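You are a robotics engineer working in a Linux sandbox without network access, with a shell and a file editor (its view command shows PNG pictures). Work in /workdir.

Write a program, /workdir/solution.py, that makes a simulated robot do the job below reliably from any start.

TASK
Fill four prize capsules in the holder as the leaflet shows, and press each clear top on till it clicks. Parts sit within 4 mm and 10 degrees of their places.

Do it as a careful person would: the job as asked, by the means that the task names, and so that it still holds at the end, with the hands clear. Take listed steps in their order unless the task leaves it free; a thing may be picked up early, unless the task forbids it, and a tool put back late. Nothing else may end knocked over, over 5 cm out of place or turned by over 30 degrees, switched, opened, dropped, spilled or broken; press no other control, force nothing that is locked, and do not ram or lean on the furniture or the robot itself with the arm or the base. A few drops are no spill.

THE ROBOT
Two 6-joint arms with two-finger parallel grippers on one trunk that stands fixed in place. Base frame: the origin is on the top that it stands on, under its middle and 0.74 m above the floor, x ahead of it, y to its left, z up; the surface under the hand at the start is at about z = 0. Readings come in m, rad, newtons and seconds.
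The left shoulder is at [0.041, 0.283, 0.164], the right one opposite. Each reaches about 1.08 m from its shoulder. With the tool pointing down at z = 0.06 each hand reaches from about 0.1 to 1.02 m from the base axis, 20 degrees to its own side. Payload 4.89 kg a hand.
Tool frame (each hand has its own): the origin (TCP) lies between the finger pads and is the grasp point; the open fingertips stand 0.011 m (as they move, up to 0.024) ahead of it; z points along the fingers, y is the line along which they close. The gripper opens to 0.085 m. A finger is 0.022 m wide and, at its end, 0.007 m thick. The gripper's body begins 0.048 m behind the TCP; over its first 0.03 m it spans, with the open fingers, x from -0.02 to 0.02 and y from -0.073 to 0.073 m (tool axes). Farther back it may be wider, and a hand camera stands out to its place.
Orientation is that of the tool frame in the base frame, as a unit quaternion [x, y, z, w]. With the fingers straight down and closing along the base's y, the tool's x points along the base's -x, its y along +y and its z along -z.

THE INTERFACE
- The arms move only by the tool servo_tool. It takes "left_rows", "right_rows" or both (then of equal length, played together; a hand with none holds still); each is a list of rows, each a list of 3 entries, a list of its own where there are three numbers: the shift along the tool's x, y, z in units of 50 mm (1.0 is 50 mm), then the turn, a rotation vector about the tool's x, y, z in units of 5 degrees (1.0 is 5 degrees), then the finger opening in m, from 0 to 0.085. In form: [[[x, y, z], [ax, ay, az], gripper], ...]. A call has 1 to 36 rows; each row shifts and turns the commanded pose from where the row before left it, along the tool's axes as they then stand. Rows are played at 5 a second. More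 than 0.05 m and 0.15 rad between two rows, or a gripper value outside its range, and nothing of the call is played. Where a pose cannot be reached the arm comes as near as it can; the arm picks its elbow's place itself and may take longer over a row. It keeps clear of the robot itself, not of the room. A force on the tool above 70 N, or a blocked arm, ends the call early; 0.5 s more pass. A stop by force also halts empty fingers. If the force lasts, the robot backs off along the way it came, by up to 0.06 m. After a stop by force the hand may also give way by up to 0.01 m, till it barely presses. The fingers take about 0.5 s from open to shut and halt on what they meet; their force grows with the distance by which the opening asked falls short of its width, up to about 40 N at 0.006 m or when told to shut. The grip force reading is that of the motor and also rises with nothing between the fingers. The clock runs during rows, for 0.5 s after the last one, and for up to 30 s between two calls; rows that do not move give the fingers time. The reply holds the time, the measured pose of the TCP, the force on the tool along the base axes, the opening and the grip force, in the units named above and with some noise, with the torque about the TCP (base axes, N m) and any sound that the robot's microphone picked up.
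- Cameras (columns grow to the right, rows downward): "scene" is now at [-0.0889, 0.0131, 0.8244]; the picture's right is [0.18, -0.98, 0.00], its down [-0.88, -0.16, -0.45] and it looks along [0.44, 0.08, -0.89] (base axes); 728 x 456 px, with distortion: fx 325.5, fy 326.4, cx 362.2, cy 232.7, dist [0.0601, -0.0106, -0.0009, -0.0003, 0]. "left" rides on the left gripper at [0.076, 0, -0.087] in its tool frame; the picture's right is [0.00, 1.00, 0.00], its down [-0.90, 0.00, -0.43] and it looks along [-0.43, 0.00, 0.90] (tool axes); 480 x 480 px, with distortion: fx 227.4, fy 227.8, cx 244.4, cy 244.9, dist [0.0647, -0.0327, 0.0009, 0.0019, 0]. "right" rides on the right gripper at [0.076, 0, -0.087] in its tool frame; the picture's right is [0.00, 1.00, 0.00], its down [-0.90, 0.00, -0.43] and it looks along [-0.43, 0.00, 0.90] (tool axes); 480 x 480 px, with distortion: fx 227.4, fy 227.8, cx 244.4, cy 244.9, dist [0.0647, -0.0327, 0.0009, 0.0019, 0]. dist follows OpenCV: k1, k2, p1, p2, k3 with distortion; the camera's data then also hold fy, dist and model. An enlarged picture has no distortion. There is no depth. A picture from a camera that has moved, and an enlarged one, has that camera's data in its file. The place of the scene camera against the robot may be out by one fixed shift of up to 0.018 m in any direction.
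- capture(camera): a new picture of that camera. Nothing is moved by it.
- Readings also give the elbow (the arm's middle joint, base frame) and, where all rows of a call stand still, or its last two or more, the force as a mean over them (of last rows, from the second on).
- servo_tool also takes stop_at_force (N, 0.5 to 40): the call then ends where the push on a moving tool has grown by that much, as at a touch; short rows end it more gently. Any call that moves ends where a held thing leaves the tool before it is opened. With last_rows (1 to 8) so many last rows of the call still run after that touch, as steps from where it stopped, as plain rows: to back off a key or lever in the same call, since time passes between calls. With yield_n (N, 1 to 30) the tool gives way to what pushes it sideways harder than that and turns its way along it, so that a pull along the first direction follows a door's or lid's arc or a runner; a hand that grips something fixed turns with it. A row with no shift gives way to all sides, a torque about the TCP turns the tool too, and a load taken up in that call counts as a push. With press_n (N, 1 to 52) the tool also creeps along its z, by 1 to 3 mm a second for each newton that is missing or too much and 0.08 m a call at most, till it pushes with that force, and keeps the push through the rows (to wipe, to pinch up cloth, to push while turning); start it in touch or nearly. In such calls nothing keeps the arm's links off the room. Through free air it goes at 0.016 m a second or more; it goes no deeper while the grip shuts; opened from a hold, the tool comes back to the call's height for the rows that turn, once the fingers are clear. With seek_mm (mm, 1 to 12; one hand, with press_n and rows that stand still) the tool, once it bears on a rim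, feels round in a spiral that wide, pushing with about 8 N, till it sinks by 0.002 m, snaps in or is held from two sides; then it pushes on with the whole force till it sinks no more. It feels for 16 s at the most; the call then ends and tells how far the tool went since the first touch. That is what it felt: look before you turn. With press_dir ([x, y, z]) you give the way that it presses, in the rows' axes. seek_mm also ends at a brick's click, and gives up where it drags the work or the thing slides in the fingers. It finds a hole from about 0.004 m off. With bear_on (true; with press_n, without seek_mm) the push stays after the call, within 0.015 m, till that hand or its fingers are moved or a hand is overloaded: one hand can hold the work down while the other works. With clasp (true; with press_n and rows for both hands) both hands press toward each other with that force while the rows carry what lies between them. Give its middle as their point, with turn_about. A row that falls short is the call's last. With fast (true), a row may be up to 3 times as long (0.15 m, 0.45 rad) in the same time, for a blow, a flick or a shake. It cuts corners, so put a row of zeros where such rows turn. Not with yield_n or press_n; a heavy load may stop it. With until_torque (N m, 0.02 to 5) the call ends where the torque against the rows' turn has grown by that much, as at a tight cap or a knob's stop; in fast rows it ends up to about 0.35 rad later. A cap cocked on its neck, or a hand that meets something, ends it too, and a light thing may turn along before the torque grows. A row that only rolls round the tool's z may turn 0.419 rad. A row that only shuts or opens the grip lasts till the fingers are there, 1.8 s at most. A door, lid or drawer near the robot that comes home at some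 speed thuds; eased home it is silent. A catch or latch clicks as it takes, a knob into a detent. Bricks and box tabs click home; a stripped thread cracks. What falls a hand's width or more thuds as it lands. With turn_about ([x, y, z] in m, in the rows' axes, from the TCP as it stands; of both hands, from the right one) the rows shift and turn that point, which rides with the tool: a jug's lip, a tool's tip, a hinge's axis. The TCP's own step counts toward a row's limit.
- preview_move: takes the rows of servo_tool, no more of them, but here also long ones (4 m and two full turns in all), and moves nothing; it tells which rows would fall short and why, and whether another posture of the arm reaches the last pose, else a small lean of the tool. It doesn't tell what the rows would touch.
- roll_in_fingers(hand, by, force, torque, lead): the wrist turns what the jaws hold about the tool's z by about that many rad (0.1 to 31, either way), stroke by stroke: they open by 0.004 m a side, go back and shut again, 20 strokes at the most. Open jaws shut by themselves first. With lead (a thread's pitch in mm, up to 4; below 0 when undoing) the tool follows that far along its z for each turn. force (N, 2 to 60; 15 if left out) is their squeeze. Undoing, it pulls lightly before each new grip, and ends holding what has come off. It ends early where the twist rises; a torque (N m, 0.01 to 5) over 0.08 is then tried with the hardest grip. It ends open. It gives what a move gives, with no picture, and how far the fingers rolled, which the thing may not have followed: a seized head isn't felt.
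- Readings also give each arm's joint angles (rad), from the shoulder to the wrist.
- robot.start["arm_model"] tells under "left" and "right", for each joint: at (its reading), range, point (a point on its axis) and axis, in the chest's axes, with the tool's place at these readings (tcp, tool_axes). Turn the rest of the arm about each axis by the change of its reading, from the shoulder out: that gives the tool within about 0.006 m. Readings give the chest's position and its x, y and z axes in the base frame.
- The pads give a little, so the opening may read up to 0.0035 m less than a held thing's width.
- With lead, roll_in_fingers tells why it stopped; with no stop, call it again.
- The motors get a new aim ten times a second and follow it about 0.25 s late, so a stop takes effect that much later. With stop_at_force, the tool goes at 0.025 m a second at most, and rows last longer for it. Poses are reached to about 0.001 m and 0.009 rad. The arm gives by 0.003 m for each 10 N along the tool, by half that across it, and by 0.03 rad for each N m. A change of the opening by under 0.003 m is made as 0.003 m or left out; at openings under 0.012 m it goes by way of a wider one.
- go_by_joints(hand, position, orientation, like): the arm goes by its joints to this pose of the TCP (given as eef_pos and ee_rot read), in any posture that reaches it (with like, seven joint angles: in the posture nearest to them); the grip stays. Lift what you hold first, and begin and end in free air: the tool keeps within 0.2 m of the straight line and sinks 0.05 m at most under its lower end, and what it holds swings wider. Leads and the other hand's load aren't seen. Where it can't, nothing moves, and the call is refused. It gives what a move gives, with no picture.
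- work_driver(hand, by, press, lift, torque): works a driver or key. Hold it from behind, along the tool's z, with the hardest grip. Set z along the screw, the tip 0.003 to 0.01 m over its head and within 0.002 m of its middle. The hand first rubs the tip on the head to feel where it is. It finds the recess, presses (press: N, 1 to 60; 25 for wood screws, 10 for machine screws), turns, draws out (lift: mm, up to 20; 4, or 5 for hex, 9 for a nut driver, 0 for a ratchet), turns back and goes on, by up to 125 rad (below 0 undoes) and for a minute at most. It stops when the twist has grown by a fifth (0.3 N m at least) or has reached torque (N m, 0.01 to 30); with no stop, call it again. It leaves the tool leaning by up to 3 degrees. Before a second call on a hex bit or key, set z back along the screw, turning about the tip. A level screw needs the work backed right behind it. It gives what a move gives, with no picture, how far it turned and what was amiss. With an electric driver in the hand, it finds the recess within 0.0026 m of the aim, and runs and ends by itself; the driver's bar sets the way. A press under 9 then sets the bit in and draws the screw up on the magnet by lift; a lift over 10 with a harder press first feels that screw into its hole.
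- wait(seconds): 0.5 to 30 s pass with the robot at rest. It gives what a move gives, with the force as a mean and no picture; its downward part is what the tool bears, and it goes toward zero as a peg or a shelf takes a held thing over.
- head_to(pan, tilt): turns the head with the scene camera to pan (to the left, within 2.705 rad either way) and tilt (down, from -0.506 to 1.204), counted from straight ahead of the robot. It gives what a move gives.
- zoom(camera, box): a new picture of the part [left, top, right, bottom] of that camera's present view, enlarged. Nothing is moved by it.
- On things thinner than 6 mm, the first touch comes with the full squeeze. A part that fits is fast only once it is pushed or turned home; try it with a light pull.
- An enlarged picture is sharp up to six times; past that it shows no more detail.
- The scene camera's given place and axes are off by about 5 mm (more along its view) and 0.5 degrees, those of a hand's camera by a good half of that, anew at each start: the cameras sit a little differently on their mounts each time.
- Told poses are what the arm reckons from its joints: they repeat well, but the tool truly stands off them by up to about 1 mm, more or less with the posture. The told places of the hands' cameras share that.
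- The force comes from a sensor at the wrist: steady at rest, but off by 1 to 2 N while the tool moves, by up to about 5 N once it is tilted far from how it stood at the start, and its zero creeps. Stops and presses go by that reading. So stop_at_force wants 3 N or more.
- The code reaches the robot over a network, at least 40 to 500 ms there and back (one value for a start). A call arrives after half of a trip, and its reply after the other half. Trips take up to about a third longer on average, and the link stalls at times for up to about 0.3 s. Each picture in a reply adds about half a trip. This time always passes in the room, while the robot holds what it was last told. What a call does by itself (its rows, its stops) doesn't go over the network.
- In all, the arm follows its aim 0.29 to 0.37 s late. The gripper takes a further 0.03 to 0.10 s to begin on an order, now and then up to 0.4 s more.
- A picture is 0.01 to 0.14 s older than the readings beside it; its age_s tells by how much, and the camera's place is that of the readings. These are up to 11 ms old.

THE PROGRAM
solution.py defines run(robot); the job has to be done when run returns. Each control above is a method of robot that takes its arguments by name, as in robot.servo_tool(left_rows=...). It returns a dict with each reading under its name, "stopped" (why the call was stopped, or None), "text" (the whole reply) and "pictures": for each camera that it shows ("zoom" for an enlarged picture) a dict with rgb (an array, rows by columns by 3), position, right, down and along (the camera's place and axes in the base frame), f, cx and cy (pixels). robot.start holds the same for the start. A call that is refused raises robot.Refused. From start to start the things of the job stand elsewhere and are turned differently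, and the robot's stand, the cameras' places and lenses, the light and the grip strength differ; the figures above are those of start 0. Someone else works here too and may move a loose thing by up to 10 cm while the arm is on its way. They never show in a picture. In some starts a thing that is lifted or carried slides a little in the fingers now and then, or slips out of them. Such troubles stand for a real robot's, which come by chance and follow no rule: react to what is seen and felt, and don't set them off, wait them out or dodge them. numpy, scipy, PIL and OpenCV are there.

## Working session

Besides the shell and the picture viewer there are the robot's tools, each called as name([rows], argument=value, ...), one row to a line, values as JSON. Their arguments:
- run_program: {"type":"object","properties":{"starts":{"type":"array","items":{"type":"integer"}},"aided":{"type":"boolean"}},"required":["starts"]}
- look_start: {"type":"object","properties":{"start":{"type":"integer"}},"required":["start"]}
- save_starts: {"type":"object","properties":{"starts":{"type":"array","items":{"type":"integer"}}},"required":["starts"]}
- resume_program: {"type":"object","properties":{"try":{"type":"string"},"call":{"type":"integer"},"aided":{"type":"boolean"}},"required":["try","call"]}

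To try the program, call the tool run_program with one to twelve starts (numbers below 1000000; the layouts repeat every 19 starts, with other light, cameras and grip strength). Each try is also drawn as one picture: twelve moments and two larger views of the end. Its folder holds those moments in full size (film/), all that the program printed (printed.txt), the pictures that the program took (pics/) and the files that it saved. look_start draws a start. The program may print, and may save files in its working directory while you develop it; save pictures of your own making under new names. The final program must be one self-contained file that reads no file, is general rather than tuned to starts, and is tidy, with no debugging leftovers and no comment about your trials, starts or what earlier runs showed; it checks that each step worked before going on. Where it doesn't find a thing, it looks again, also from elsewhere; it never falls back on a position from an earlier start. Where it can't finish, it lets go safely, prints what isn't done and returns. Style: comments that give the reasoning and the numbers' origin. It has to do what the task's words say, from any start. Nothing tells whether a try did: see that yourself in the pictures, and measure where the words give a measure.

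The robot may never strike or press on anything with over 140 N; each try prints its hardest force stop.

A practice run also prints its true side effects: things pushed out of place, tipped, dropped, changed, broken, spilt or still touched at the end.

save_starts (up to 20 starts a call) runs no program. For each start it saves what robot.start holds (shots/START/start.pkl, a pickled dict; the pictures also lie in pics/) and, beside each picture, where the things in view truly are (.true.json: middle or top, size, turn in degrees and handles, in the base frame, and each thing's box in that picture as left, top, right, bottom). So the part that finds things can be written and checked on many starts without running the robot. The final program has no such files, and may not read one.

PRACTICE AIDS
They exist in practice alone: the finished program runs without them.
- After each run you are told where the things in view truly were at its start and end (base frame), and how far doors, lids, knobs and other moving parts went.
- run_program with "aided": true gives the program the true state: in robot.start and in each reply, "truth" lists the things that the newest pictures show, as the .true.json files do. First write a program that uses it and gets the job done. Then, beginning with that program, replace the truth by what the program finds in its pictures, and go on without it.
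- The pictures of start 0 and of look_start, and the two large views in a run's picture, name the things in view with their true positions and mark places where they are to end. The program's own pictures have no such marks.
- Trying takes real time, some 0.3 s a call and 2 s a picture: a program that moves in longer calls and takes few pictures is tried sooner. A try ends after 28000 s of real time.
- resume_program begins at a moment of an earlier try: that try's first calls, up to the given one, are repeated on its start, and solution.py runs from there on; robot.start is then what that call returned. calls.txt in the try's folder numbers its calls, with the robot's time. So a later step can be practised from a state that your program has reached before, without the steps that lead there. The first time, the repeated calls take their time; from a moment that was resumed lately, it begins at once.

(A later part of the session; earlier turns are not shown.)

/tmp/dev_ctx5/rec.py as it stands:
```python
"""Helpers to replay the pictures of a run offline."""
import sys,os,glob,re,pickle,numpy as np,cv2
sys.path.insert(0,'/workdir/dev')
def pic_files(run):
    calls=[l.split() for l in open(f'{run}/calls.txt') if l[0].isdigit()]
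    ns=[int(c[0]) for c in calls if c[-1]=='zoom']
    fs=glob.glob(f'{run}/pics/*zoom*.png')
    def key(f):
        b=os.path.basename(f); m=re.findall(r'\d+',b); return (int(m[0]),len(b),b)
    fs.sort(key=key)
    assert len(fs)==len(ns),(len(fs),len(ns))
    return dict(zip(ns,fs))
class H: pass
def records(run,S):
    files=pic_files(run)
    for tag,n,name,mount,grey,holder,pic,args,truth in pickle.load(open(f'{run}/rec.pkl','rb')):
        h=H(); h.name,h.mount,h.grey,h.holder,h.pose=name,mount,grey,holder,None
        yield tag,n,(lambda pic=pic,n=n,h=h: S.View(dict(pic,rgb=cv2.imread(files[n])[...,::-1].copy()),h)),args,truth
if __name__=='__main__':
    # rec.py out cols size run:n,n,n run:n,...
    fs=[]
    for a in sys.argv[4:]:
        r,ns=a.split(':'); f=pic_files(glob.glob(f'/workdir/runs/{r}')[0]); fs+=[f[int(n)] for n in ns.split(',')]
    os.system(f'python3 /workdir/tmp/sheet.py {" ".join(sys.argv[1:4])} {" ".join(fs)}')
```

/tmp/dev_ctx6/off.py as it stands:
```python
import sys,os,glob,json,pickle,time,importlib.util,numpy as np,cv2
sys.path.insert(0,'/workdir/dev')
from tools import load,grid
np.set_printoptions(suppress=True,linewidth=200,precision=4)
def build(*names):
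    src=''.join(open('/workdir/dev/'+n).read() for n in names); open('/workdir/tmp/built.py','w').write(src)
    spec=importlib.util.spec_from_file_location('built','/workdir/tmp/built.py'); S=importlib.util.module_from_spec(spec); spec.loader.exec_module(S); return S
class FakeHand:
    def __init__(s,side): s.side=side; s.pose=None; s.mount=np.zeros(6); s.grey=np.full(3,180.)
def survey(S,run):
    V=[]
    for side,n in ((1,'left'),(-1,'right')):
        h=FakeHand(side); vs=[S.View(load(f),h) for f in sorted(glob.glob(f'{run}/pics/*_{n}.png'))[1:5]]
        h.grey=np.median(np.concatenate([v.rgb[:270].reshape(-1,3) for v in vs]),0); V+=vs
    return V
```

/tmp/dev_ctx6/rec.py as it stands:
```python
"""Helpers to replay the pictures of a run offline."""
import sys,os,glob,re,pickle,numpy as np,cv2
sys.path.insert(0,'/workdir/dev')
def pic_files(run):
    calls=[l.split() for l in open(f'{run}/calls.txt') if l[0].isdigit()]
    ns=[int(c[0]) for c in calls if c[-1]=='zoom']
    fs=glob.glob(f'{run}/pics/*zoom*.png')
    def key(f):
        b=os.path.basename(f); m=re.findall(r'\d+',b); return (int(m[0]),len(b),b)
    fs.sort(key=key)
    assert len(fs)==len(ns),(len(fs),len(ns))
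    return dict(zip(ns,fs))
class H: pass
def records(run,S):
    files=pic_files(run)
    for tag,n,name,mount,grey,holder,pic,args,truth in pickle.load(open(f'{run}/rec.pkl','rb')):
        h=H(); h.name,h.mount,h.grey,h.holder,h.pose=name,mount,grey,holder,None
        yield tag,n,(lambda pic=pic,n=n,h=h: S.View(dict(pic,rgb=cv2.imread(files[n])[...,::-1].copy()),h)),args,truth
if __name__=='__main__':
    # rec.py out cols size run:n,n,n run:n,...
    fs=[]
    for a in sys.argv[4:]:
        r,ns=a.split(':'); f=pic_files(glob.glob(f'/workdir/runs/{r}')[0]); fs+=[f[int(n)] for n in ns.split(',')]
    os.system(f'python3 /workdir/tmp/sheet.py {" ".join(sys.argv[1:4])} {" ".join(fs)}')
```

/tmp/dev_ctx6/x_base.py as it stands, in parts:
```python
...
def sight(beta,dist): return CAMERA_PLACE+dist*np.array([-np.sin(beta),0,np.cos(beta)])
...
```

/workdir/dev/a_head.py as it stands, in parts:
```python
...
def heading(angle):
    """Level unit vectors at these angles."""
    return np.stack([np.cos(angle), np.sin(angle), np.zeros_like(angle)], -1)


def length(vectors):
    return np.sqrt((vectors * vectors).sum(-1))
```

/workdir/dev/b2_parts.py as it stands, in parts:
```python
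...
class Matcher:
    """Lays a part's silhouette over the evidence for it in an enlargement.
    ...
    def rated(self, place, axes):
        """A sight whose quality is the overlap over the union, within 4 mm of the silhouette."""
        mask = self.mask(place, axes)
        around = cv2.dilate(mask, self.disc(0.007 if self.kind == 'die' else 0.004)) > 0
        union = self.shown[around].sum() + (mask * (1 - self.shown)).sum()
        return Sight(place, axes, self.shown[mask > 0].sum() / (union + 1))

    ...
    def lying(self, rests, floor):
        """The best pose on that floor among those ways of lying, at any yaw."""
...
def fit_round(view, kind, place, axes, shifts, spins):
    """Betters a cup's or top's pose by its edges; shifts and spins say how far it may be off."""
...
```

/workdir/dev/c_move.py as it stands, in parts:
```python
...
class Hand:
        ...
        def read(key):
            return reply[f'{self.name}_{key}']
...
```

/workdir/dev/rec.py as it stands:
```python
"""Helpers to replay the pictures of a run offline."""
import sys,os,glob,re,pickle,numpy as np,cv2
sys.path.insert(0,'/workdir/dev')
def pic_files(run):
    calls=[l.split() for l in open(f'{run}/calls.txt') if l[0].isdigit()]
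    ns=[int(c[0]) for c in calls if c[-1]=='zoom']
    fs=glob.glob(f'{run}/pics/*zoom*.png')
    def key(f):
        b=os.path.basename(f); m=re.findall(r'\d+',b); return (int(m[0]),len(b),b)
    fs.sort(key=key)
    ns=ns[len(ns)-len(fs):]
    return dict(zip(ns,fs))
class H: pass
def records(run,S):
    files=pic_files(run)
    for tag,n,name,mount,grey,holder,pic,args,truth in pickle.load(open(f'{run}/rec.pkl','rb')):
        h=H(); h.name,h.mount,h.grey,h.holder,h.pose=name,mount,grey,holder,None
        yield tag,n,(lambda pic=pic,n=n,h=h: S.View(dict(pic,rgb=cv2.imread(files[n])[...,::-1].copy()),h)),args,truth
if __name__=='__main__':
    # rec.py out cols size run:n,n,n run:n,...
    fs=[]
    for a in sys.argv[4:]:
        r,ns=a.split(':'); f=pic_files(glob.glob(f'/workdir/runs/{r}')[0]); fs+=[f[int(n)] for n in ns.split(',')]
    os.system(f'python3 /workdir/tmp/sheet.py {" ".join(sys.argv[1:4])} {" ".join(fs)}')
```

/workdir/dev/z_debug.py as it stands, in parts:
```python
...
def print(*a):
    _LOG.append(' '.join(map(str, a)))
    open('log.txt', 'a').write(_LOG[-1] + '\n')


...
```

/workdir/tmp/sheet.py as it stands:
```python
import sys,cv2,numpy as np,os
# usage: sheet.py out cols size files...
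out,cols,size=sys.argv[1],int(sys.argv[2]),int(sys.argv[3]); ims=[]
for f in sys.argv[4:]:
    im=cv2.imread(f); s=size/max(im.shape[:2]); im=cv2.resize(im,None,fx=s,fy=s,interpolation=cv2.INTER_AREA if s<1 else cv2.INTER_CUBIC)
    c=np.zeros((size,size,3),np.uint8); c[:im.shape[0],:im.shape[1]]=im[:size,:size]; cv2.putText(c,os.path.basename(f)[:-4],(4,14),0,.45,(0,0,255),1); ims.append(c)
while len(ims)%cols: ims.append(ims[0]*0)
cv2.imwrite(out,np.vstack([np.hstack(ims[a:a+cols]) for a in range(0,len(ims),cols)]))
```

```bash
cd /workdir; python3 tmp/s1.py 055 | awk '!s[substr($0,8)]++' | cut -c1-190; head -24 runs/055_start111/log.txt | cut -c1-220; grep -n "pink" runs/055_start128/log.txt | head -14 | cut -c1-200
```

```text
== 055_start111 [900 1121s] end 
   54 Trying again: there is no way to grip the top.
   149 Trying again: there is no way to grip the top.
   888 CAP
   0 [0 0s] VERDICT blue:heart?, blue:cup?, blue:top?, pink:dice?, pink:cup?, pink:top?, green:star?, green:cup?, green:top?, yellow:flower?, yellow:cup?, 
== 055_start113 [496 763s] end h168 s0.8 q.92  2 | d250 s0.4 q.87  1 | s286 s0.5 q.88  1 | f327 s0.3 q.81  1
   205 Trying again: the part slipped out of the fingers.
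   0 [0 0s] VERDICT h 1.0 -4, d 1.0 0, s 1.0 1, f 2.1 1
== 055_start121 [626 970s] end h194 s0.6 q.87  2 | d238 s0.7 q.87  1 | s288 s0.2 q.61  5 | f418 s0.6 q.77  4
   0 [0 0s] VERDICT h 0.0 -3, d 1.7 2, s 0.1 -2, f 2.2 0
== 055_start122 [490 768s] end h180 s0.4 q.89  2 | d223 s0.5 q.87  1 | s257 s0.7 q.86  1 | f294 s0.6 q.79  1
   0 [0 0s] VERDICT h 1.0 1, d 1.4 -2, s 1.0 0, f 1.0 0
== 055_start123 [521 750s] end h205 s0.3 q.88  2 | d249 s0.6 q.93  1 | s282 s0.4 q.89  1 | f316 s0.8 q.72  2
   0 [0 0s] VERDICT h 0.0 2, d 1.4 0, s 1.0 -1, f 0.1 -1
== 055_start124 [607 1001s] end h199 s0.7 q.88  1 | d333 s0.5 q.84  1 | s370 s0.3 q.87  0 | f446 s0.8 q.78  1
   284 Trying again: the die slipped out of the fingers.
   396 Trying again: the flower slipped out of the fingers.
   0 [0 0s] VERDICT h 1.4 0, d 1.0 1, s 1.3 1, f 0.9 1
== 055_start125 [523 797s] end h222 s0.8 q.79  2 | d266 s1.1 q.90  1 | s313 s0.2 q.80  2 | f359 s0.5 q.74  1
   89 Trying again: the part slipped out of the fingers.
   110 Trying again: there is no room to set the yellow down.
   0 [0 0s] VERDICT h 1.0 -1, d 1.4 0, s 0.1 0, f 0.1 0
== 055_start126 [548 939s] end h290 s0.6 q.90  2 | d339 s0.4 q.85  1 | s376 s0.7 q.82  2 | f422 s0.5 q.80  1
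   73 Trying again: the green slipped out of the fingers.
   143 Trying again: the blue is not where it was seen.
   0 [0 0s] VERDICT h 0.0 0, d 1.0 0, s 1.5 2, f 1.9 0
== 055_start127 [460 815s] end h192 s0.4 q.89  2 | d237 s0.3 q.90  1 | s271 s0.9 q.77  1 | f317 s0.7 q.74  1
   284 Trying again: the fingers missed the flower.
   0 [0 0s] VERDICT h 1.0 2, d 1.0 0, s 1.0 1, f 1.5 -3
== 055_start128 [900 1529s] end 
   0 [0 0s] VERDICT blue:heart?, blue:top?, pink:dice?, pink:cup?, pink:top?, green:star?, green:top?, yellow:flower?, yellow:top?
[40 55s] cal right 4 [0.2907, -0.1004, 0.0028] [1.0, 2.1, -9.4, 1.2, 1.5, -0.5] 0.99
[54 76s] cal left 4 [0.2908, -0.1011, -0.0004] [3.1, 1.9, 4.5, -1.5, 0.2, -1.3] 0.94
[54 76s] note 8 top(0.36,-0.47)1.2 top(0.40,-0.13)1.1 top(0.26,-0.21)1.1 top(0.12,-0.27)1.1 green(0.10,0.00)1.0 heart(0.37,-0.22)1.0 blue(0.42,0.06)1.0 die(0.30,0.03)1.0 star(0.21,-0.48)1.0 yellow(0.20,0.14)0.8 flower(0.
Trying again: there is no way to grip the top.
[54 76s] RECOVER [0.272, -0.05, 0.108, 1.92, 0.2] 
[57 88s] note 1 top(0.36,-0.47)1.2 top(0.40,-0.13)1.1 top(0.26,-0.21)1.1 top(0.12,-0.27)1.1 heart(0.37,-0.22)1.0 blue(0.42,0.06)1.0 star(0.21,-0.48)1.0 yellow(0.20,0.14)0.8 flower(0.30,0.22)0.8 pink(0.30,0.29)0.8 top(0.0
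Trying again: there is no way to grip the top.
[57 88s] RECOVER [0.11, 0.045, 0.181, 1.396, 0.0] 
[60 93s] note 1 top(0.36,-0.47)1.2 top(0.40,-0.13)1.1 top(0.26,-0.21)1.1 top(0.12,-0.27)1.1 heart(0.37,-0.22)1.0 blue(0.42,0.06)1.0 star(0.21,-0.48)1.0 yellow(0.20,0.14)0.8 flower(0.30,0.22)0.8 pink(0.30,0.29)0.8 top(0.0
[86 120s] note 8 top(0.36,-0.47)1.2 top(0.26,-0.21)1.2 top(0.40,-0.13)1.1 top(0.12,-0.27)1.1 green(0.10,0.00)1.0 heart(0.37,-0.22)1.0 blue(0.42,0.06)1.0 die(0.30,0.03)1.0 star(0.21,-0.49)1.0 yellow(0.19,0.14)0.8 flower(0
[86 120s] rummage green
[89 131s]  lie green r [0.319, -0.158, 0.022] q 0.00 err [-94.6, -220.4, 8.0] tilt 0/0
[92 133s]  lie green r [0.323, -0.142, 0.022] q 0.26 err [-91.3, -203.8, 8.0] tilt 180/0
[95 135s]  lie green r [0.365, -0.149, 0.022] q 0.00 err [-48.8, -210.7, 8.0] tilt 0/0
[98 137s]  lie green r [0.328, -0.143, 0.022] q 0.28 err [-86.0, -204.8, 8.0] tilt 0/0
[137 182s] note 12 top(0.01,0.35)0.4 top(0.01,-0.34)0.4 top(0.36,-0.47)1.1 top(0.26,-0.21)1.1 top(0.40,-0.14)1.1 green(0.11,0.00)1.0 blue(0.41,0.06)1.0 top(0.12,-0.27)1.0 heart(0.37,-0.22)1.0 yellow(0.20,0.14)1.0 pink(0.
[137 182s] rummage green
[140 196s]  lie green l [0.329, -0.146, 0.022] q 0.00 err [-84.8, -208.1, 8.0] tilt 0/0
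[143 198s]  lie green l [0.323, -0.141, 0.022] q 0.36 err [-91.3, -202.8, 8.0] tilt 0/0
[146 200s]  lie green l [0.33, -0.132, 0.022] q 0.24 err [-83.5, -193.7, 8.0] tilt 0/0
[149 202s]  lie green l [0.331, -0.139, 0.022] q 0.31 err [-83.0, -201.2, 8.0] tilt 0/0
Trying again: there is no way to grip the top.
[149 202s] RECOVER [0.346, -0.18, 0.078, -1.222, 0.0] 
[152 207s] note 1 top(0.01,0.35)0.4 top(0.01,-0.34)0.4 top(0.36,-0.47)1.1 top(0.26,-0.21)1.1 top(0.40,-0.14)1.1 blue(0.41,0.06)1.0 top(0.12,-0.27)1.0 heart(0.37,-0.22)1.0 pink(0.31,0.29)0.9 star(0.21,-0.49)0.9 flower(0.3
3:[54 99s] note 8 top(0.43,-0.35)1.1 top(0.38,-0.11)1.1 top(0.35,-0.23)1.1 top(0.14,-0.06)1.0 green(0.47,0.29)1.0 heart(0.41,-0.00)1.0 blue(0.14,0.29)1.0 star(0.15,-0.33)1.0 die(0.29,0.31)1.0 yellow(0
27:[124 241s] note 1 top(0.43,-0.35)1.1 top(0.35,-0.23)1.1 star(0.15,-0.33)1.0 die(0.29,0.31)1.0 flower(0.23,0.16)0.8 top(0.38,-0.11)1.1 heart(0.41,-0.00)1.0 top(0.14,-0.05)1.0 pink(0.22,-0.17)0.6
33:[162 294s] note 8 top(0.38,-0.11)1.1 top(0.35,-0.23)1.1 top(0.43,-0.35)1.1 heart(0.41,-0.00)1.0 star(0.15,-0.33)1.0 die(0.29,0.31)1.0 top(0.14,-0.06)1.0 pink(0.23,-0.16)0.9 flower(0.23,0.16)0.8 blu
44:[187 334s] note 1 top(0.35,-0.23)1.1 top(0.43,-0.35)1.1 star(0.15,-0.33)1.0 die(0.29,0.31)1.0 pink(0.23,-0.16)0.9 flower(0.23,0.16)0.8 top(0.14,-0.05)1.1 top(0.38,-0.11)1.1 heart(0.41,-0.00)1.0
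45:[213 373s] note 8 top(0.43,-0.35)1.1 top(0.34,-0.23)1.1 top(0.38,-0.11)1.1 heart(0.41,-0.00)1.0 star(0.15,-0.33)1.0 top(0.14,-0.06)1.0 die(0.29,0.31)1.0 pink(0.23,-0.16)0.9 flower(0.23,0.16)0.8 blu
56:[237 411s] note 1 top(0.43,-0.35)1.1 top(0.34,-0.23)1.1 star(0.15,-0.33)1.0 die(0.29,0.31)1.0 pink(0.23,-0.16)0.9 flower(0.23,0.16)0.8 top(0.38,-0.11)1.1 heart(0.41,-0.00)1.0 top(0.14,-0.05)1.0
57:[263 449s] note 8 top(0.38,-0.11)1.1 top(0.34,-0.23)1.1 top(0.43,-0.35)1.1 top(0.14,-0.05)1.0 heart(0.41,-0.00)1.0 star(0.15,-0.33)1.0 die(0.29,0.31)1.0 pink(0.23,-0.16)0.9 flower(0.23,0.16)0.8 blu
63:[314 532s] note 12 top(0.43,-0.35)1.1 top(0.34,-0.23)1.1 top(0.38,-0.11)1.0 top(0.14,-0.05)1.0 star(0.15,-0.33)1.0 pink(0.23,-0.17)0.9 heart(0.41,-0.00)0.9 die(0.29,0.31)0.9 flower(0.23,0.16)0.9 bl
78:[381 649s] note 8 blue(0.25,-0.04)1.0 top(0.43,-0.35)1.1 top(0.34,-0.23)1.1 top(0.38,-0.11)1.1 top(0.14,-0.05)1.0 heart(0.41,-0.00)1.0 star(0.15,-0.33)1.0 die(0.29,0.31)1.0 pink(0.23,-0.16)0.9 flow
81:[423 721s] note 12 blue(0.25,-0.04)1.0 top(0.43,-0.35)1.1 top(0.34,-0.23)1.1 top(0.38,-0.11)1.0 top(0.14,-0.05)1.0 star(0.15,-0.33)1.0 pink(0.23,-0.17)0.9 heart(0.41,-0.00)0.9 flower(0.23,0.16)0.9 
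93:[450 770s] note 1 top(0.43,-0.35)1.1 top(0.34,-0.23)1.1 star(0.15,-0.33)1.0 heart(0.41,-0.00)0.9 die(0.29,0.31)0.8 top(0.38,-0.11)1.1 top(0.14,-0.05)1.0 pink(0.23,-0.17)1.0 flower(0.23,0.16)0.9
94:[476 811s] note 8 top(0.34,-0.23)1.1 top(0.38,-0.11)1.1 top(0.43,-0.35)1.1 top(0.14,-0.05)1.0 heart(0.41,-0.00)1.0 star(0.15,-0.33)1.0 die(0.29,0.31)1.0 pink(0.23,-0.16)0.9 flower(0.23,0.16)0.8 blu
97:[519 884s] note 12 blue(0.25,-0.04)1.0 top(0.43,-0.35)1.1 top(0.38,-0.11)1.1 top(0.34,-0.23)1.1 star(0.15,-0.33)1.0 top(0.14,-0.05)0.9 pink(0.23,-0.17)0.9 heart(0.40,-0.00)0.9 flower(0.23,0.16)0.9 
108:[543 931s] note 1 top(0.43,-0.35)1.1 top(0.34,-0.23)1.1 star(0.15,-0.33)1.0 heart(0.40,-0.00)0.9 die(0.29,0.31)0.9 top(0.38,-0.11)1.1 top(0.14,-0.05)1.0 pink(0.23,-0.17)1.0 flower(0.23,0.16)0.9
```

```bash
cd /workdir; sed -n '3p;6p;10p' runs/055_start111/log.txt | cut -c150-500; head -8 runs/050_start111/log.txt | cut -c1-420; echo; sed -n '17,62p' runs/055_start128/log.txt | cut -c1-150
```

```text
.0 die(0.30,0.03)1.0 star(0.21,-0.48)1.0 yellow(0.20,0.14)0.8 flower(0.30,0.22)0.8 pink(0.30,0.29)0.8 top(0.07,-0.03)0.5 top(0.07,0.03)0.4 top(0.05,-0.32)0.4 top(0.03,0.33)0.4
.0 yellow(0.20,0.14)0.8 flower(0.30,0.22)0.8 pink(0.30,0.29)0.8 top(0.07,-0.03)0.5 top(0.07,0.03)0.4 top(0.05,-0.32)0.4 top(0.03,0.33)0.4 green(0.11,0.01)1.0 die(0.31,0.03)1.0
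1.0 die(0.30,0.03)1.0 star(0.21,-0.49)1.0 yellow(0.19,0.14)0.8 flower(0.30,0.22)0.8 pink(0.30,0.29)0.8 top(0.07,-0.03)0.5 top(0.07,0.04)0.5 top(0.01,0.35)0.4 top(0.01,-0.34)0.4
[40 55s] cal right 4 [0.2906, -0.1003, 0.0025] [1.1, 2.2, -9.3, 1.1, 1.5, -0.4] 0.99
[54 77s] cal left 4 [0.2906, -0.101, -0.0032] [3.1, 1.9, 4.4, -1.5, -0.4, 1.6] 0.94
[54 77s] note 8 top(0.36,-0.47)1.2 top(0.40,-0.13)1.1 top(0.26,-0.21)1.1 top(0.12,-0.27)1.1 green(0.10,0.00)1.0 heart(0.37,-0.22)1.0 die(0.30,0.03)1.0 blue(0.42,0.06)1.0 star(0.21,-0.49)1.0 yellow(0.20,0.14)0.8 flower(0.30,0.22)0.8 pink(0.30,0.29)0.8 top(0.07,-0.03)0.5 top(0.03,0.33)0.4
[57 89s]  lie green l [0.107, 0.002, 0.014] q 0.55 err [0.8, -1.6, 0.0] tilt 0/0
[60 92s]  lie green l [0.107, 0.003, 0.014] q 0.41 err [0.8, -1.4, 0.0] tilt 0/0
Trying again: the green is not where it was seen.
[60 92s] RECOVER [0.121, 0.027, 0.055, 1.047, 0.4] 
[64 96s] note 1 top(0.36,-0.47)1.2 top(0.40,-0.13)1.1 top(0.26,-0.21)1.1 top(0.12,-0.27)1.1 heart(0.37,-0.22)1.0 die(0.30,0.03)1.0 blue(0.42,0.06)1.0 star(0.21,-0.49)1.0 yellow(0.20,0.14)0.8 flower(0.30,0.22)0.8 pink(0.30,0.29)0.8 top(0.07,-0.03)0.5 top(0.03,0.33)0.4 green(0.11,0.01)1.0

[97 186s] pick blue left [0.146, 0.288, 0.031, 2.269, -0.4]
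[103 199s]  held blue q 0.63 moved [-0.3, 0.2, 0.1] err [0.7, -0.4, -0.2] tilt 0/0 | exp err [1.1, -0.6, -0.3] tilt 0/0 gap 0.0498 17.2
[103 199s]  aside -0.4
[108 213s]  put short 0.7 [-0.1, -0.4, 0.5] [0.324, 0.153, 0.029, 2.269, -0.4]
[113 221s]  lie blue l [0.321, 0.156, 0.014] q 0.92 err [0.1, -0.7, 0.0] tilt 0/0
[113 221s] pick blue left [0.321, 0.156, 0.032, 2.269, 0.0]
[119 234s]  held blue q 0.75 moved [0.0, 0.1, -0.1] err [0.4, -0.7, -0.2] tilt 0/0 | exp err [0.5, -0.6, -0.3] tilt 0/0 gap 0.0498 16.8
[121 239s]   servo {} stopped in row 12 (left hand): the held thing left the tool; the commanded pose is now the [0.2494, -0.0423, 0.0742] [0.0, 0.0, 
Trying again: the part slipped out of the fingers.
[121 239s] RECOVER [0.249, -0.042, 0.074, 1.92, 0.0] stopped in row 12 (left hand): the held thing left the tool; the commanded pose is now the
[124 241s] note 1 top(0.43,-0.35)1.1 top(0.35,-0.23)1.1 star(0.15,-0.33)1.0 die(0.29,0.31)1.0 flower(0.23,0.16)0.8 top(0.38,-0.11)1.1 heart(0.41,-0.00
[124 241s] rummage blue
[127 246s]  lie blue l [0.249, -0.039, 0.022] q 0.38 err [1.0, -4.8, -4.0] tilt 0/23
[130 249s]  lie blue l [0.259, -0.046, 0.022] q 0.46 err [11.1, -11.6, -4.0] tilt 0/23
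[133 252s]  lie blue l [0.244, -0.049, 0.022] q 0.00 err [-3.9, -15.5, -4.0] tilt 0/23
[136 256s]  lie blue l [0.265, 0.125, 0.022] q 0.00 err [-67.2, 83.1, -0.0] tilt 0/0
[162 294s] note 8 top(0.38,-0.11)1.1 top(0.35,-0.23)1.1 top(0.43,-0.35)1.1 heart(0.41,-0.00)1.0 star(0.15,-0.33)1.0 die(0.29,0.31)1.0 top(0.14,-0.06)1
[162 294s] rummage blue
[165 306s]  lie blue r [0.249, -0.04, 0.022] q 0.50 err [0.9, -5.6, -4.0] tilt 0/23
[168 309s]  lie blue r [0.253, -0.089, 0.022] q 0.00 err [4.9, -55.1, -4.0] tilt 0/23
[171 312s]  lie blue r [0.281, -0.049, 0.022] q 0.00 err [33.1, -14.8, -4.0] tilt 0/23
[174 316s]  lie blue r [0.46, 0.08, 0.022] q 0.00 err [128.4, 38.3, -0.0] tilt 0/0
[177 319s]  cup blue False err [0.5, -8.2, -4.0] tilt 0/23
[180 323s]  lie blue r [0.24, -0.042, 0.022] q 0.47 err [-8.0, -8.5, -4.0] tilt 0/23
[183 329s]  lie blue r [0.249, -0.035, 0.022] q 0.40 err [1.1, -0.6, -4.0] tilt 0/23
Trying again: the blue is not where it was seen.
[183 329s] RECOVER [0.239, -0.032, 0.07, 1.571, 0.0] 
[187 334s] note 1 top(0.35,-0.23)1.1 top(0.43,-0.35)1.1 star(0.15,-0.33)1.0 die(0.29,0.31)1.0 pink(0.23,-0.16)0.9 flower(0.23,0.16)0.8 top(0.14,-0.05)
[213 373s] note 8 top(0.43,-0.35)1.1 top(0.34,-0.23)1.1 top(0.38,-0.11)1.1 heart(0.41,-0.00)1.0 star(0.15,-0.33)1.0 top(0.14,-0.06)1.0 die(0.29,0.31)1
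[213 373s] rummage blue
[216 384s]  lie blue l [0.245, -0.043, 0.022] q 0.50 err [-3.3, -8.9, -4.0] tilt 0/23
[219 387s]  lie blue l [0.282, -0.049, 0.022] q 0.00 err [34.2, -15.3, -4.0] tilt 0/23
[222 390s]  lie blue l [0.285, -0.122, 0.022] q 0.00 err [57.4, 43.4, 8.0] tilt 0/0
[225 394s]  lie blue l [0.455, 0.007, 0.022] q 0.00 err [122.9, -34.7, -0.0] tilt 0/0
[228 397s]  cup blue False err [1.1, -8.1, -4.0] tilt 0/23
[231 401s]  lie blue l [0.241, -0.042, 0.022] q 0.47 err [-7.3, -8.3, -4.0] tilt 0/23
[234 407s]  lie blue l [0.251, -0.03, 0.022] q 0.31 err [2.6, 3.8, -4.0] tilt 0/23
Trying again: the blue is not where it was seen.
[234 407s] RECOVER [0.241, -0.032, 0.07, 1.571, 0.0] 
[237 411s] note 1 top(0.43,-0.35)1.1 top(0.34,-0.23)1.1 star(0.15,-0.33)1.0 die(0.29,0.31)1.0 pink(0.23,-0.16)0.9 flower(0.23,0.16)0.8 top(0.38,-0.11)
[263 449s] note 8 top(0.38,-0.11)1.1 top(0.34,-0.23)1.1 top(0.43,-0.35)1.1 top(0.14,-0.05)1.0 heart(0.41,-0.00)1.0 star(0.15,-0.33)1.0 die(0.29,0.31)1
[263 449s] rummage blue
[266 460s]  lie blue r [0.244, -0.042, 0.022] q 0.48 err [-4.3, -8.4, -4.0] tilt 0/23
[269 464s]  lie blue r [0.284, -0.061, 0.022] q 0.00 err [36.2, -26.7, -4.0] tilt 0/23
[272 467s]  lie blue r [0.436, -0.103, 0.022] q 0.00 err [103.7, -60.9, -0.0] tilt 0/0
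[275 470s]  lie blue r [0.246, 0.07, 0.022] q 0.00 err [-86.0, 28.0, -0.0] tilt 0/0
```

```bash
cd /workdir; python3 dev/rec.py tmp/a.png 3 400 055_start128:127,165,177,180,183,216; sed -n '62,140p' runs/055_start128/log.txt | grep -v "note\|q 0.00" | cut -c1-130 | head -30
```

```text
[314 532s] rummage blue
[317 546s]  lie blue l [0.25, -0.036, 0.022] q 0.52 err [2.3, -2.0, -4.0] tilt 0/23
[320 549s]  lie blue l [0.248, -0.03, 0.022] q 0.54 err [-0.5, 3.7, -4.0] tilt 0/23
[323 553s]  lie blue l [0.256, -0.04, 0.022] q 0.48 err [7.6, -5.6, -4.0] tilt 180/23
[329 559s]  cup blue False err [1.1, -8.1, -4.0] tilt 0/23
[332 563s]  lie blue l [0.25, -0.036, 0.022] q 0.51 err [1.5, -1.7, -4.0] tilt 0/23
[335 569s]  lie blue l [0.242, -0.044, 0.022] q 0.47 err [-6.4, -10.1, -4.0] tilt 0/23
[338 578s]  lie blue l [0.255, -0.04, 0.022] q 0.46 err [6.7, -6.4, -4.0] tilt 0/23
[341 582s]  lie blue l [0.258, -0.04, 0.022] q 0.49 err [9.8, -5.6, -4.0] tilt 0/23
[341 582s] pick blue left [0.258, -0.04, 0.04, -2.793, 0.0]
[347 595s]  held blue q 0.28 moved [-1.5, 0.3, -0.3] err [5.2, 1.0, -2.9] tilt 0/15 | exp err [6.6, 1.8, -3.3] tilt 0/15 gap 0.049
[350 598s]  held blue q 0.27 moved [-1.7, 0.1, -0.4] err [5.5, 0.7, -3.2] tilt 0/15 | exp err [7.0, 1.4, -3.6] tilt 0/15 gap 0.049
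[353 606s]  put short 2.9 [1.1, 0.3, 2.7] [0.249, -0.042, 0.039, -2.793, 0.0]
[381 649s] rummage blue
[384 659s]  lie blue r [0.246, -0.042, 0.022] q 0.61 err [1.0, -1.0, -1.5] tilt 0/7
[423 721s] rummage blue
[426 734s]  lie blue l [0.248, -0.039, 0.022] q 0.53 err [3.4, 2.2, -1.5] tilt 0/7
[429 738s]  lie blue l [0.256, -0.038, 0.022] q 0.50 err [10.8, 3.2, -1.5] tilt 180/7
[432 741s]  lie blue l [0.247, -0.03, 0.022] q 0.57 err [2.2, 10.7, -1.5] tilt 0/7
[435 745s]  cup blue False err [4.1, -1.1, -1.5] tilt 0/7
[438 748s]  lie blue l [0.247, -0.042, 0.022] q 0.56 err [2.1, -0.6, -1.5] tilt 0/7
[441 755s]  lie blue l [0.247, -0.041, 0.022] q 0.60 err [1.9, 0.4, -1.5] tilt 0/7
[444 763s]  lie blue l [0.247, -0.042, 0.022] q 0.48 err [2.1, -1.2, -1.5] tilt 0/7
[447 767s]  lie blue l [0.247, -0.042, 0.022] q 0.43 err [2.2, -1.1, -1.5] tilt 0/7
Trying again: the blue is not where it was seen.
[447 767s] RECOVER [0.247, -0.042, 0.09, -2.793, 0.0] 
[476 811s] rummage blue
[479 821s]  lie blue r [0.246, -0.042, 0.022] q 0.60 err [0.9, -0.7, -1.5] tilt 0/7
[519 884s] rummage blue
[522 899s]  lie blue l [0.248, -0.039, 0.022] q 0.53 err [3.2, 1.9, -1.5] tilt 0/7
```

View /workdir/tmp/a.png

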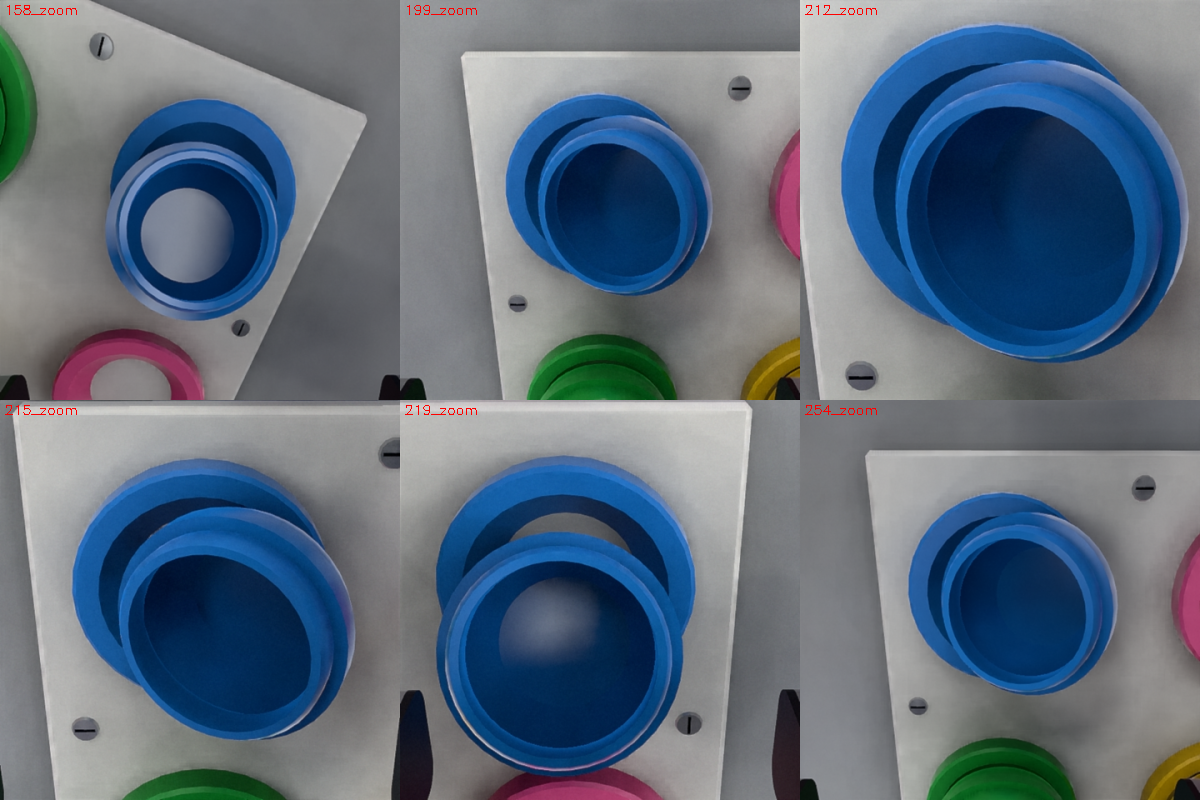

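```bash
cd /workdir; cat > tmp/t31.py <<'E'
import glob,re,numpy as np
seen=set();n=0
for run in sorted(glob.glob('/workdir/runs/0[3-9]*')):
    try: L=open(run+'/log.txt').read().splitlines()
    except: continue
    cal=[l for l in L if '] cal ' in l]
    if not cal or any('CHAOS' in l for l in L): continue
    n+=1
    h=eval(re.search(r'\d (\[.*?\])',cal[0].split('cal')[1]).group(1))
    for i,l in enumerate(L):
        if 'slipped' in l and i+1<len(L) and 'RECOVER' in L[i+1]:
            p=eval(re.search(r'RECOVER (\[.*?\])',L[i+1]).group(1))
            pk=[x for x in L[:i] if '] pick ' in x][-1]
            print(run[14:17],run.split('start')[1],pk.split()[3],np.round(np.array(p[:2])-h[:2],3).tolist(),p[2],'ON' if max(abs(np.array(p[:2])-h[:2]))<0.1 else '')
print(n)
E
python3 tmp/t31.py
```

```text
048 102 green [0.01, 0.338] 0.072 
048 104 star [0.109, 0.126] 0.081 
048 104 star [0.099, 0.13] 0.07 
048 107 star [-0.15, -0.123] 0.077 
048 110 pink [-0.042, 0.042] 0.052 ON
048 110 star [0.122, -0.205] 0.08 
050 112 pink [-0.142, 0.116] 0.074 
050 112 die [0.012, 0.149] 0.081 
055 113 die [-0.063, 0.209] 0.07 
055 121 flower [-0.108, 0.126] 0.078 
055 124 heart [0.024, -0.192] 0.077 
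055 124 heart [0.008, -0.182] 0.079 
055 124 die [-0.058, 0.105] 0.084 
055 124 die [0.015, 0.163] 0.052 
055 124 flower [-0.063, 0.236] 0.077 
055 125 yellow [0.068, 0.167] 0.073 
055 126 green [0.042, -0.042] 0.051 ON
055 128 blue [-0.042, -0.042] 0.074 ON
34
```

```bash
cd /workdir; sed -n '/^\[7[0-9] /,/^\[14[0-9] /p' runs/055_start125/log.txt | cut -c1-170 | head -30; echo; grep -B6 -A8 "blue is not" runs/055_start126/log.txt | cut -c1-150;  echo; grep -B4 -A6 "missed the flower" runs/055_start127/log.txt | cut -c1-150
```

```text
[70 112s]  held green q 0.77 moved [0.1, -0.1, -0.1] err [-0.9, 0.8, 0.3] tilt 0/0 | exp err [-0.9, 0.9, 0.3] tilt 0/0 gap 0.0496 17.4
[73 118s]  put short 1.4 [-0.3, -0.7, 1.1] [0.332, 0.058, 0.039, 0.349, 0.0]
[78 123s]  cup green True err [-0.2, 1.3, 0.0] tilt 0/0
[81 127s]  lie yellow l [0.412, 0.389, 0.014] q 0.92 err [-1.1, 0.6, 0.0] tilt 0/0
[81 127s] pick yellow left [0.412, 0.389, 0.032, 0.349, 0.0]
[87 138s]  held yellow q 0.79 moved [-0.4, 0.7, 0.0] err [-0.4, 1.2, -0.4] tilt 0/0 | exp err [-0.6, 0.3, -0.4] tilt 0/0 gap 0.0492 18.1
[89 140s]   servo {} stopped in row 7 (left hand): the held thing left the tool; the commanded pose is now the  [0.3563, 0.2673, 0.0731] [0.8, 0.3, 0.2]
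Trying again: the part slipped out of the fingers.
[89 140s] RECOVER [0.356, 0.267, 0.073, 0.349, 0.0] stopped in row 7 (left hand): the held thing left the tool; the commanded pose is now the 
[92 142s] note 1 heart(0.43,0.00)1.0 star(0.20,0.24)1.0 top(0.09,0.08)0.9 top(0.51,-0.10)0.7 top(0.28,-0.05)0.6 top(0.34,-0.17)0.5 die(-0.09,0.00)0.4 yellow(0.43,0.35)1.0
[95 147s]  lie yellow l [0.429, 0.355, 0.014] q 0.72 no truth
[98 152s]  lie yellow l [0.43, 0.355, 0.014] q 0.76 no truth
[101 159s]  lie yellow l [0.429, 0.356, 0.014] q 0.73 no truth
[104 163s]  lie yellow l [0.43, 0.355, 0.014] q 0.76 no truth
[104 163s] pick yellow left [0.426, 0.366, 0.025, -1.222, -0.75]
[110 174s]  held yellow q 0.37 moved [-0.5, -0.5, 1.2] err [-0.5, 0.1, -0.5] tilt 180/180 | exp err [-0.5, 1.4, 0.0] tilt 180/180 gap 0.0496 17.6
[110 174s]  aside 1.05
Trying again: there is no room to set the yellow down.
[110 174s] RECOVER [0.425, 0.367, 0.067, -1.222, -0.75] 
[110 174s]  aside 0.75
[115 188s]  put short 2.2 [0.0, 0.2, 2.2] [0.412, 0.338, 0.037, -0.873, 0.75]
[116 190s]   servo {'press_n': 8, 'press_dir': [-0.6858123942552824, -0.004493119910137566, 0.7277645029536066]}  [0.4221, 0.3262, 0.036] [-4.8, 1.6, 5.3]
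[122 199s] note 1 heart(0.43,0.00)1.0 star(0.20,0.24)1.0 top(0.09,0.08)0.9 top(0.51,-0.10)0.7 top(0.28,-0.05)0.6 top(0.34,-0.17)0.5 die(-0.09,0.00)0.4 blue(0.21,0.38)1.0 
[125 203s]  lie yellow l [0.428, 0.318, 0.014] q 0.94 err [-1.1, 0.7, 0.0] tilt 0/0
[125 203s] pick yellow left [0.428, 0.318, 0.032, -0.873, 0.0]
[131 214s]  held yellow q 0.73 moved [-0.8, 0.1, 0.6] err [-0.8, 0.5, -0.7] tilt 0/0 | exp err [-1.5, 1.0, -0.1] tilt 0/0 gap 0.0492 18.0
[134 218s]  held yellow q 0.68 moved [0.3, -0.0, -0.4] err [-0.9, 0.3, 0.0] tilt 0/0 | exp err [-0.7, 0.1, -0.4] tilt 0/0 gap 0.0492 17.3
[137 223s]  put short 1.1 [0.1, 0.2, 1.0] [0.331, 0.143, 0.038, -0.873, 0.0]
[142 229s]  cup yellow True err [-0.8, 1.1, 0.0] tilt 0/0

[123 201s] pick yellow left [0.282, 0.227, 0.032, 0.349, 0.0]
[129 213s]  held yellow q 0.80 moved [0.1, -0.7, 0.1] err [0.1, -0.8, 0.1] tilt 0/0 | exp err [-0.1, -0.1, 0.2] tilt 0/0 gap 0.0491 16.9
[132 217s]  held yellow q 0.86 moved [-0.1, -0.1, -0.1] err [0.1, -0.5, 0.6] tilt 0/0 | exp err [-0.1, -0.5, 0.5] tilt 0/0 gap 0.0491 16.7
[135 224s]  put short 1.2 [0.3, -0.0, 1.1] [0.331, 0.041, 0.039, 0.349, 0.0]
[140 230s]  cup yellow True err [0.1, -0.3, 0.0] tilt 0/0
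[143 234s]  lie blue l [0.275, -0.007, 0.014] q 0.00 err [-57.4, 35.2, -8.0] tilt 0/0
Trying again: the blue is not where it was seen.
[143 234s] RECOVER [0.174, 0.005, 0.083, 0.698, 0.0] 
[146 237s] note 1 top(0.37,-0.38)1.1 top(0.24,0.13)1.1 top(0.35,-0.27)1.1 heart(0.08,-0.21)1.0 flower(0.31,0.40)0.8 star(0.13,-0.12)1.0 die(0.39,0.12)
Trying again: there is no way to grip the top.
[146 237s] RECOVER [0.209, 0.034, 0.181, 0.698, 0.0] 
[149 243s] note 1 top(0.37,-0.38)1.1 top(0.24,0.13)1.1 top(0.35,-0.27)1.1 heart(0.08,-0.21)1.0 flower(0.31,0.40)0.8 die(0.39,0.12)0.8 top(0.35,-0.15)1
[152 249s]  lie blue l [0.081, 0.033, 0.014] q 0.65 err [-0.4, -1.0, 0.0] tilt 0/0
[155 257s]  lie blue l [0.081, 0.033, 0.014] q 0.88 err [-0.4, -1.2, -0.0] tilt 0/0
[158 262s]  lie blue l [0.08, 0.033, 0.014] q 0.87 err [-0.6, -1.1, -0.0] tilt 0/0

[281 494s]  cup green True err [-0.3, 0.6, 0.0] tilt 0/0
[281 494s]  lie star l [0.331, 0.059, 0.019] q 0.85 err [-0.5, -0.1, -0.0] yaw 0 tilt 0/0
[284 499s]  lie flower l [0.44, 0.439, 0.008] q 0.77 err [0.1, 0.6, 0.0] yaw -73 tilt 0/0
[284 499s] pick flower left [0.437, 0.425, 0.034, -1.741, 0.0]
Trying again: the fingers missed the flower.
[288 509s] RECOVER [0.438, 0.425, 0.034, -1.741, 0.0] 
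[293 516s] note 1 top(0.15,-0.07)1.0 top(0.22,-0.23)1.0 top(0.41,-0.02)1.0 top(0.12,0.06)1.0 flower(0.46,0.51)0.8
[297 522s]  lie flower l [0.461, 0.512, 0.008] q 0.76 err [0.1, 1.2, 0.0] yaw -71 tilt 0/0
[297 522s] pick flower left [0.458, 0.497, 0.034, -1.754, 0.0]
[303 535s]  held flower q 0.74 moved [0.2, 0.0, 0.1] err [0.7, 1.4, -0.0] yaw 2 tilt 0/0 | exp err [0.6, 1.3, 0.1] yaw 2 tilt 0/0 gap 0.0169 19.3
[306 540s]  held flower q 0.79 moved [-0.4, -0.3, -0.1] err [-1.2, 0.4, 0.7] yaw 1 tilt 32/31 | exp err [-0.9, 0.1, 0.4] yaw 1 tilt 32/31 gap 0.0169 1
```

```bash
cd /workdir; cat > tmp/t32.py <<'E'
import sys,time; sys.path.insert(0,'/workdir/dev')
from off import *; import rec
S=build('a_head.py','b1_view.py','b2_parts.py')
def askew(view, kind, sight):
    fits=[S.fit_round(view, kind, sight.place + 0.003*S.UP + 0.007*shift, cv2.Rodrigues(0.3*tilt)[0] @ sight.axes, 0.006*np.eye(3), 0.2*np.eye(3)[:2])
          for shift in [0*S.UP,*S.heading(np.arange(6)*np.pi/3)] for tilt in [0*S.UP,*S.heading(np.arange(4)*np.pi/2)]]
    return sorted(fits,key=lambda s:-s.quality)
for tag,n,view,args,truth in rec.records('/workdir/runs/055_start128',S):
    if tag!='lie' or args[0]!='blue' or not 120<n<460: continue
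    v=view(); kind,near,floor=args
    m=S.Matcher(v,kind,near,False); up=m.lying([np.eye(3)],floor)
    if up.quality<0.3: continue
    t0=time.time(); F=askew(v,kind,up); r=F[0]
    t=min([a for a in truth if 'cup' in a['name']],key=lambda a:S.length(np.array(a['centre'])-[0.248,-0.042,0.02]))
    print(n,f'sil {up.quality:.2f} share',[round(float(f.quality),2) for f in F[:12:3]],'iou',round(m.rated(r.place,r.axes).quality,2),((r.place-t['centre'])*1e3).round(1),round(np.degrees(np.arccos(r.axes[2,2]))),t['tilt'],f'{time.time()-t0:.1f}s')
E
python3 tmp/t32.py
```

```text
127 sil 0.69 share [0.83, 0.74, 0.61, 0.57] iou 0.63 [ 1.8 -1.  -0.3] 18 23 1.0s
130 sil 0.92 share [0.19, 0.17, 0.17, 0.16] iou 0.8 [ 9.4 -5.3 -1.6] 22 23 0.9s
165 sil 0.88 share [0.84, 0.74, 0.73, 0.71] iou 0.87 [ 0.5 -0.3  0.2] 21 23 1.0s
180 sil 0.87 share [0.85, 0.83, 0.82, 0.8] iou 0.85 [ 0.8 -0.1  0.6] 22 23 1.0s
183 sil 0.79 share [0.66, 0.61, 0.59, 0.58] iou 0.85 [ 0.8 -0.1  0.3] 21 23 1.0s
216 sil 0.88 share [0.87, 0.8, 0.77, 0.72] iou 0.87 [ 0.9 -0.1  0.4] 21 23 1.0s
231 sil 0.87 share [0.81, 0.8, 0.79, 0.79] iou 0.86 [1.1 0.  0.5] 21 23 1.0s
234 sil 0.67 share [0.76, 0.76, 0.75, 0.74] iou 0.71 [ 1.1 -0.6  0.5] 19 23 1.0s
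266 sil 0.88 share [0.86, 0.81, 0.78, 0.76] iou 0.86 [ 0.5 -0.3  0.2] 21 23 1.0s
317 sil 0.89 share [0.8, 0.79, 0.78, 0.72] iou 0.88 [1.8 0.2 0.2] 23 23 1.0s
320 sil 0.96 share [0.29, 0.25, 0.24, 0.23] iou 0.96 [-0.8  8.5  0.2] 22 23 1.1s
332 sil 0.89 share [0.88, 0.88, 0.86, 0.86] iou 0.84 [1.6 0.1 0.2] 22 23 1.2s
335 sil 0.87 share [0.84, 0.82, 0.79, 0.74] iou 0.86 [ 0.9 -0.1  0.6] 21 23 1.2s
338 sil 0.87 share [0.86, 0.85, 0.85, 0.84] iou 0.86 [ 1.7 -0.3  0.3] 22 23 1.2s
341 sil 0.87 share [0.87, 0.85, 0.85, 0.84] iou 0.85 [ 1.6 -0.2  0.3] 23 23 1.2s
384 sil 0.90 share [0.88, 0.87, 0.86, 0.85] iou 0.89 [ 0.1 -0.2 -0.2] 8 7 1.3s
426 sil 0.89 share [0.75, 0.74, 0.74, 0.73] iou 0.88 [ 1.3 -0.9 -1.9] 6 7 1.2s
432 sil 0.96 share [0.23, 0.22, 0.2, 0.2] iou 0.92 [ 2.8 11.3  1. ] 16 7 1.2s
438 sil 0.86 share [0.89, 0.89, 0.88, 0.88] iou 0.86 [1.2 0.5 0. ] 8 7 1.3s
441 sil 0.88 share [0.9, 0.88, 0.88, 0.87] iou 0.86 [ 0.8  0.4 -0.2] 7 7 1.3s
444 sil 0.83 share [0.87, 0.86, 0.85, 0.85] iou 0.83 [1.3 0.  0.1] 7 7 1.3s
447 sil 0.79 share [0.81, 0.8, 0.8, 0.79] iou 0.78 [ 1.3 -0.   0.1] 7 7 1.3s
```

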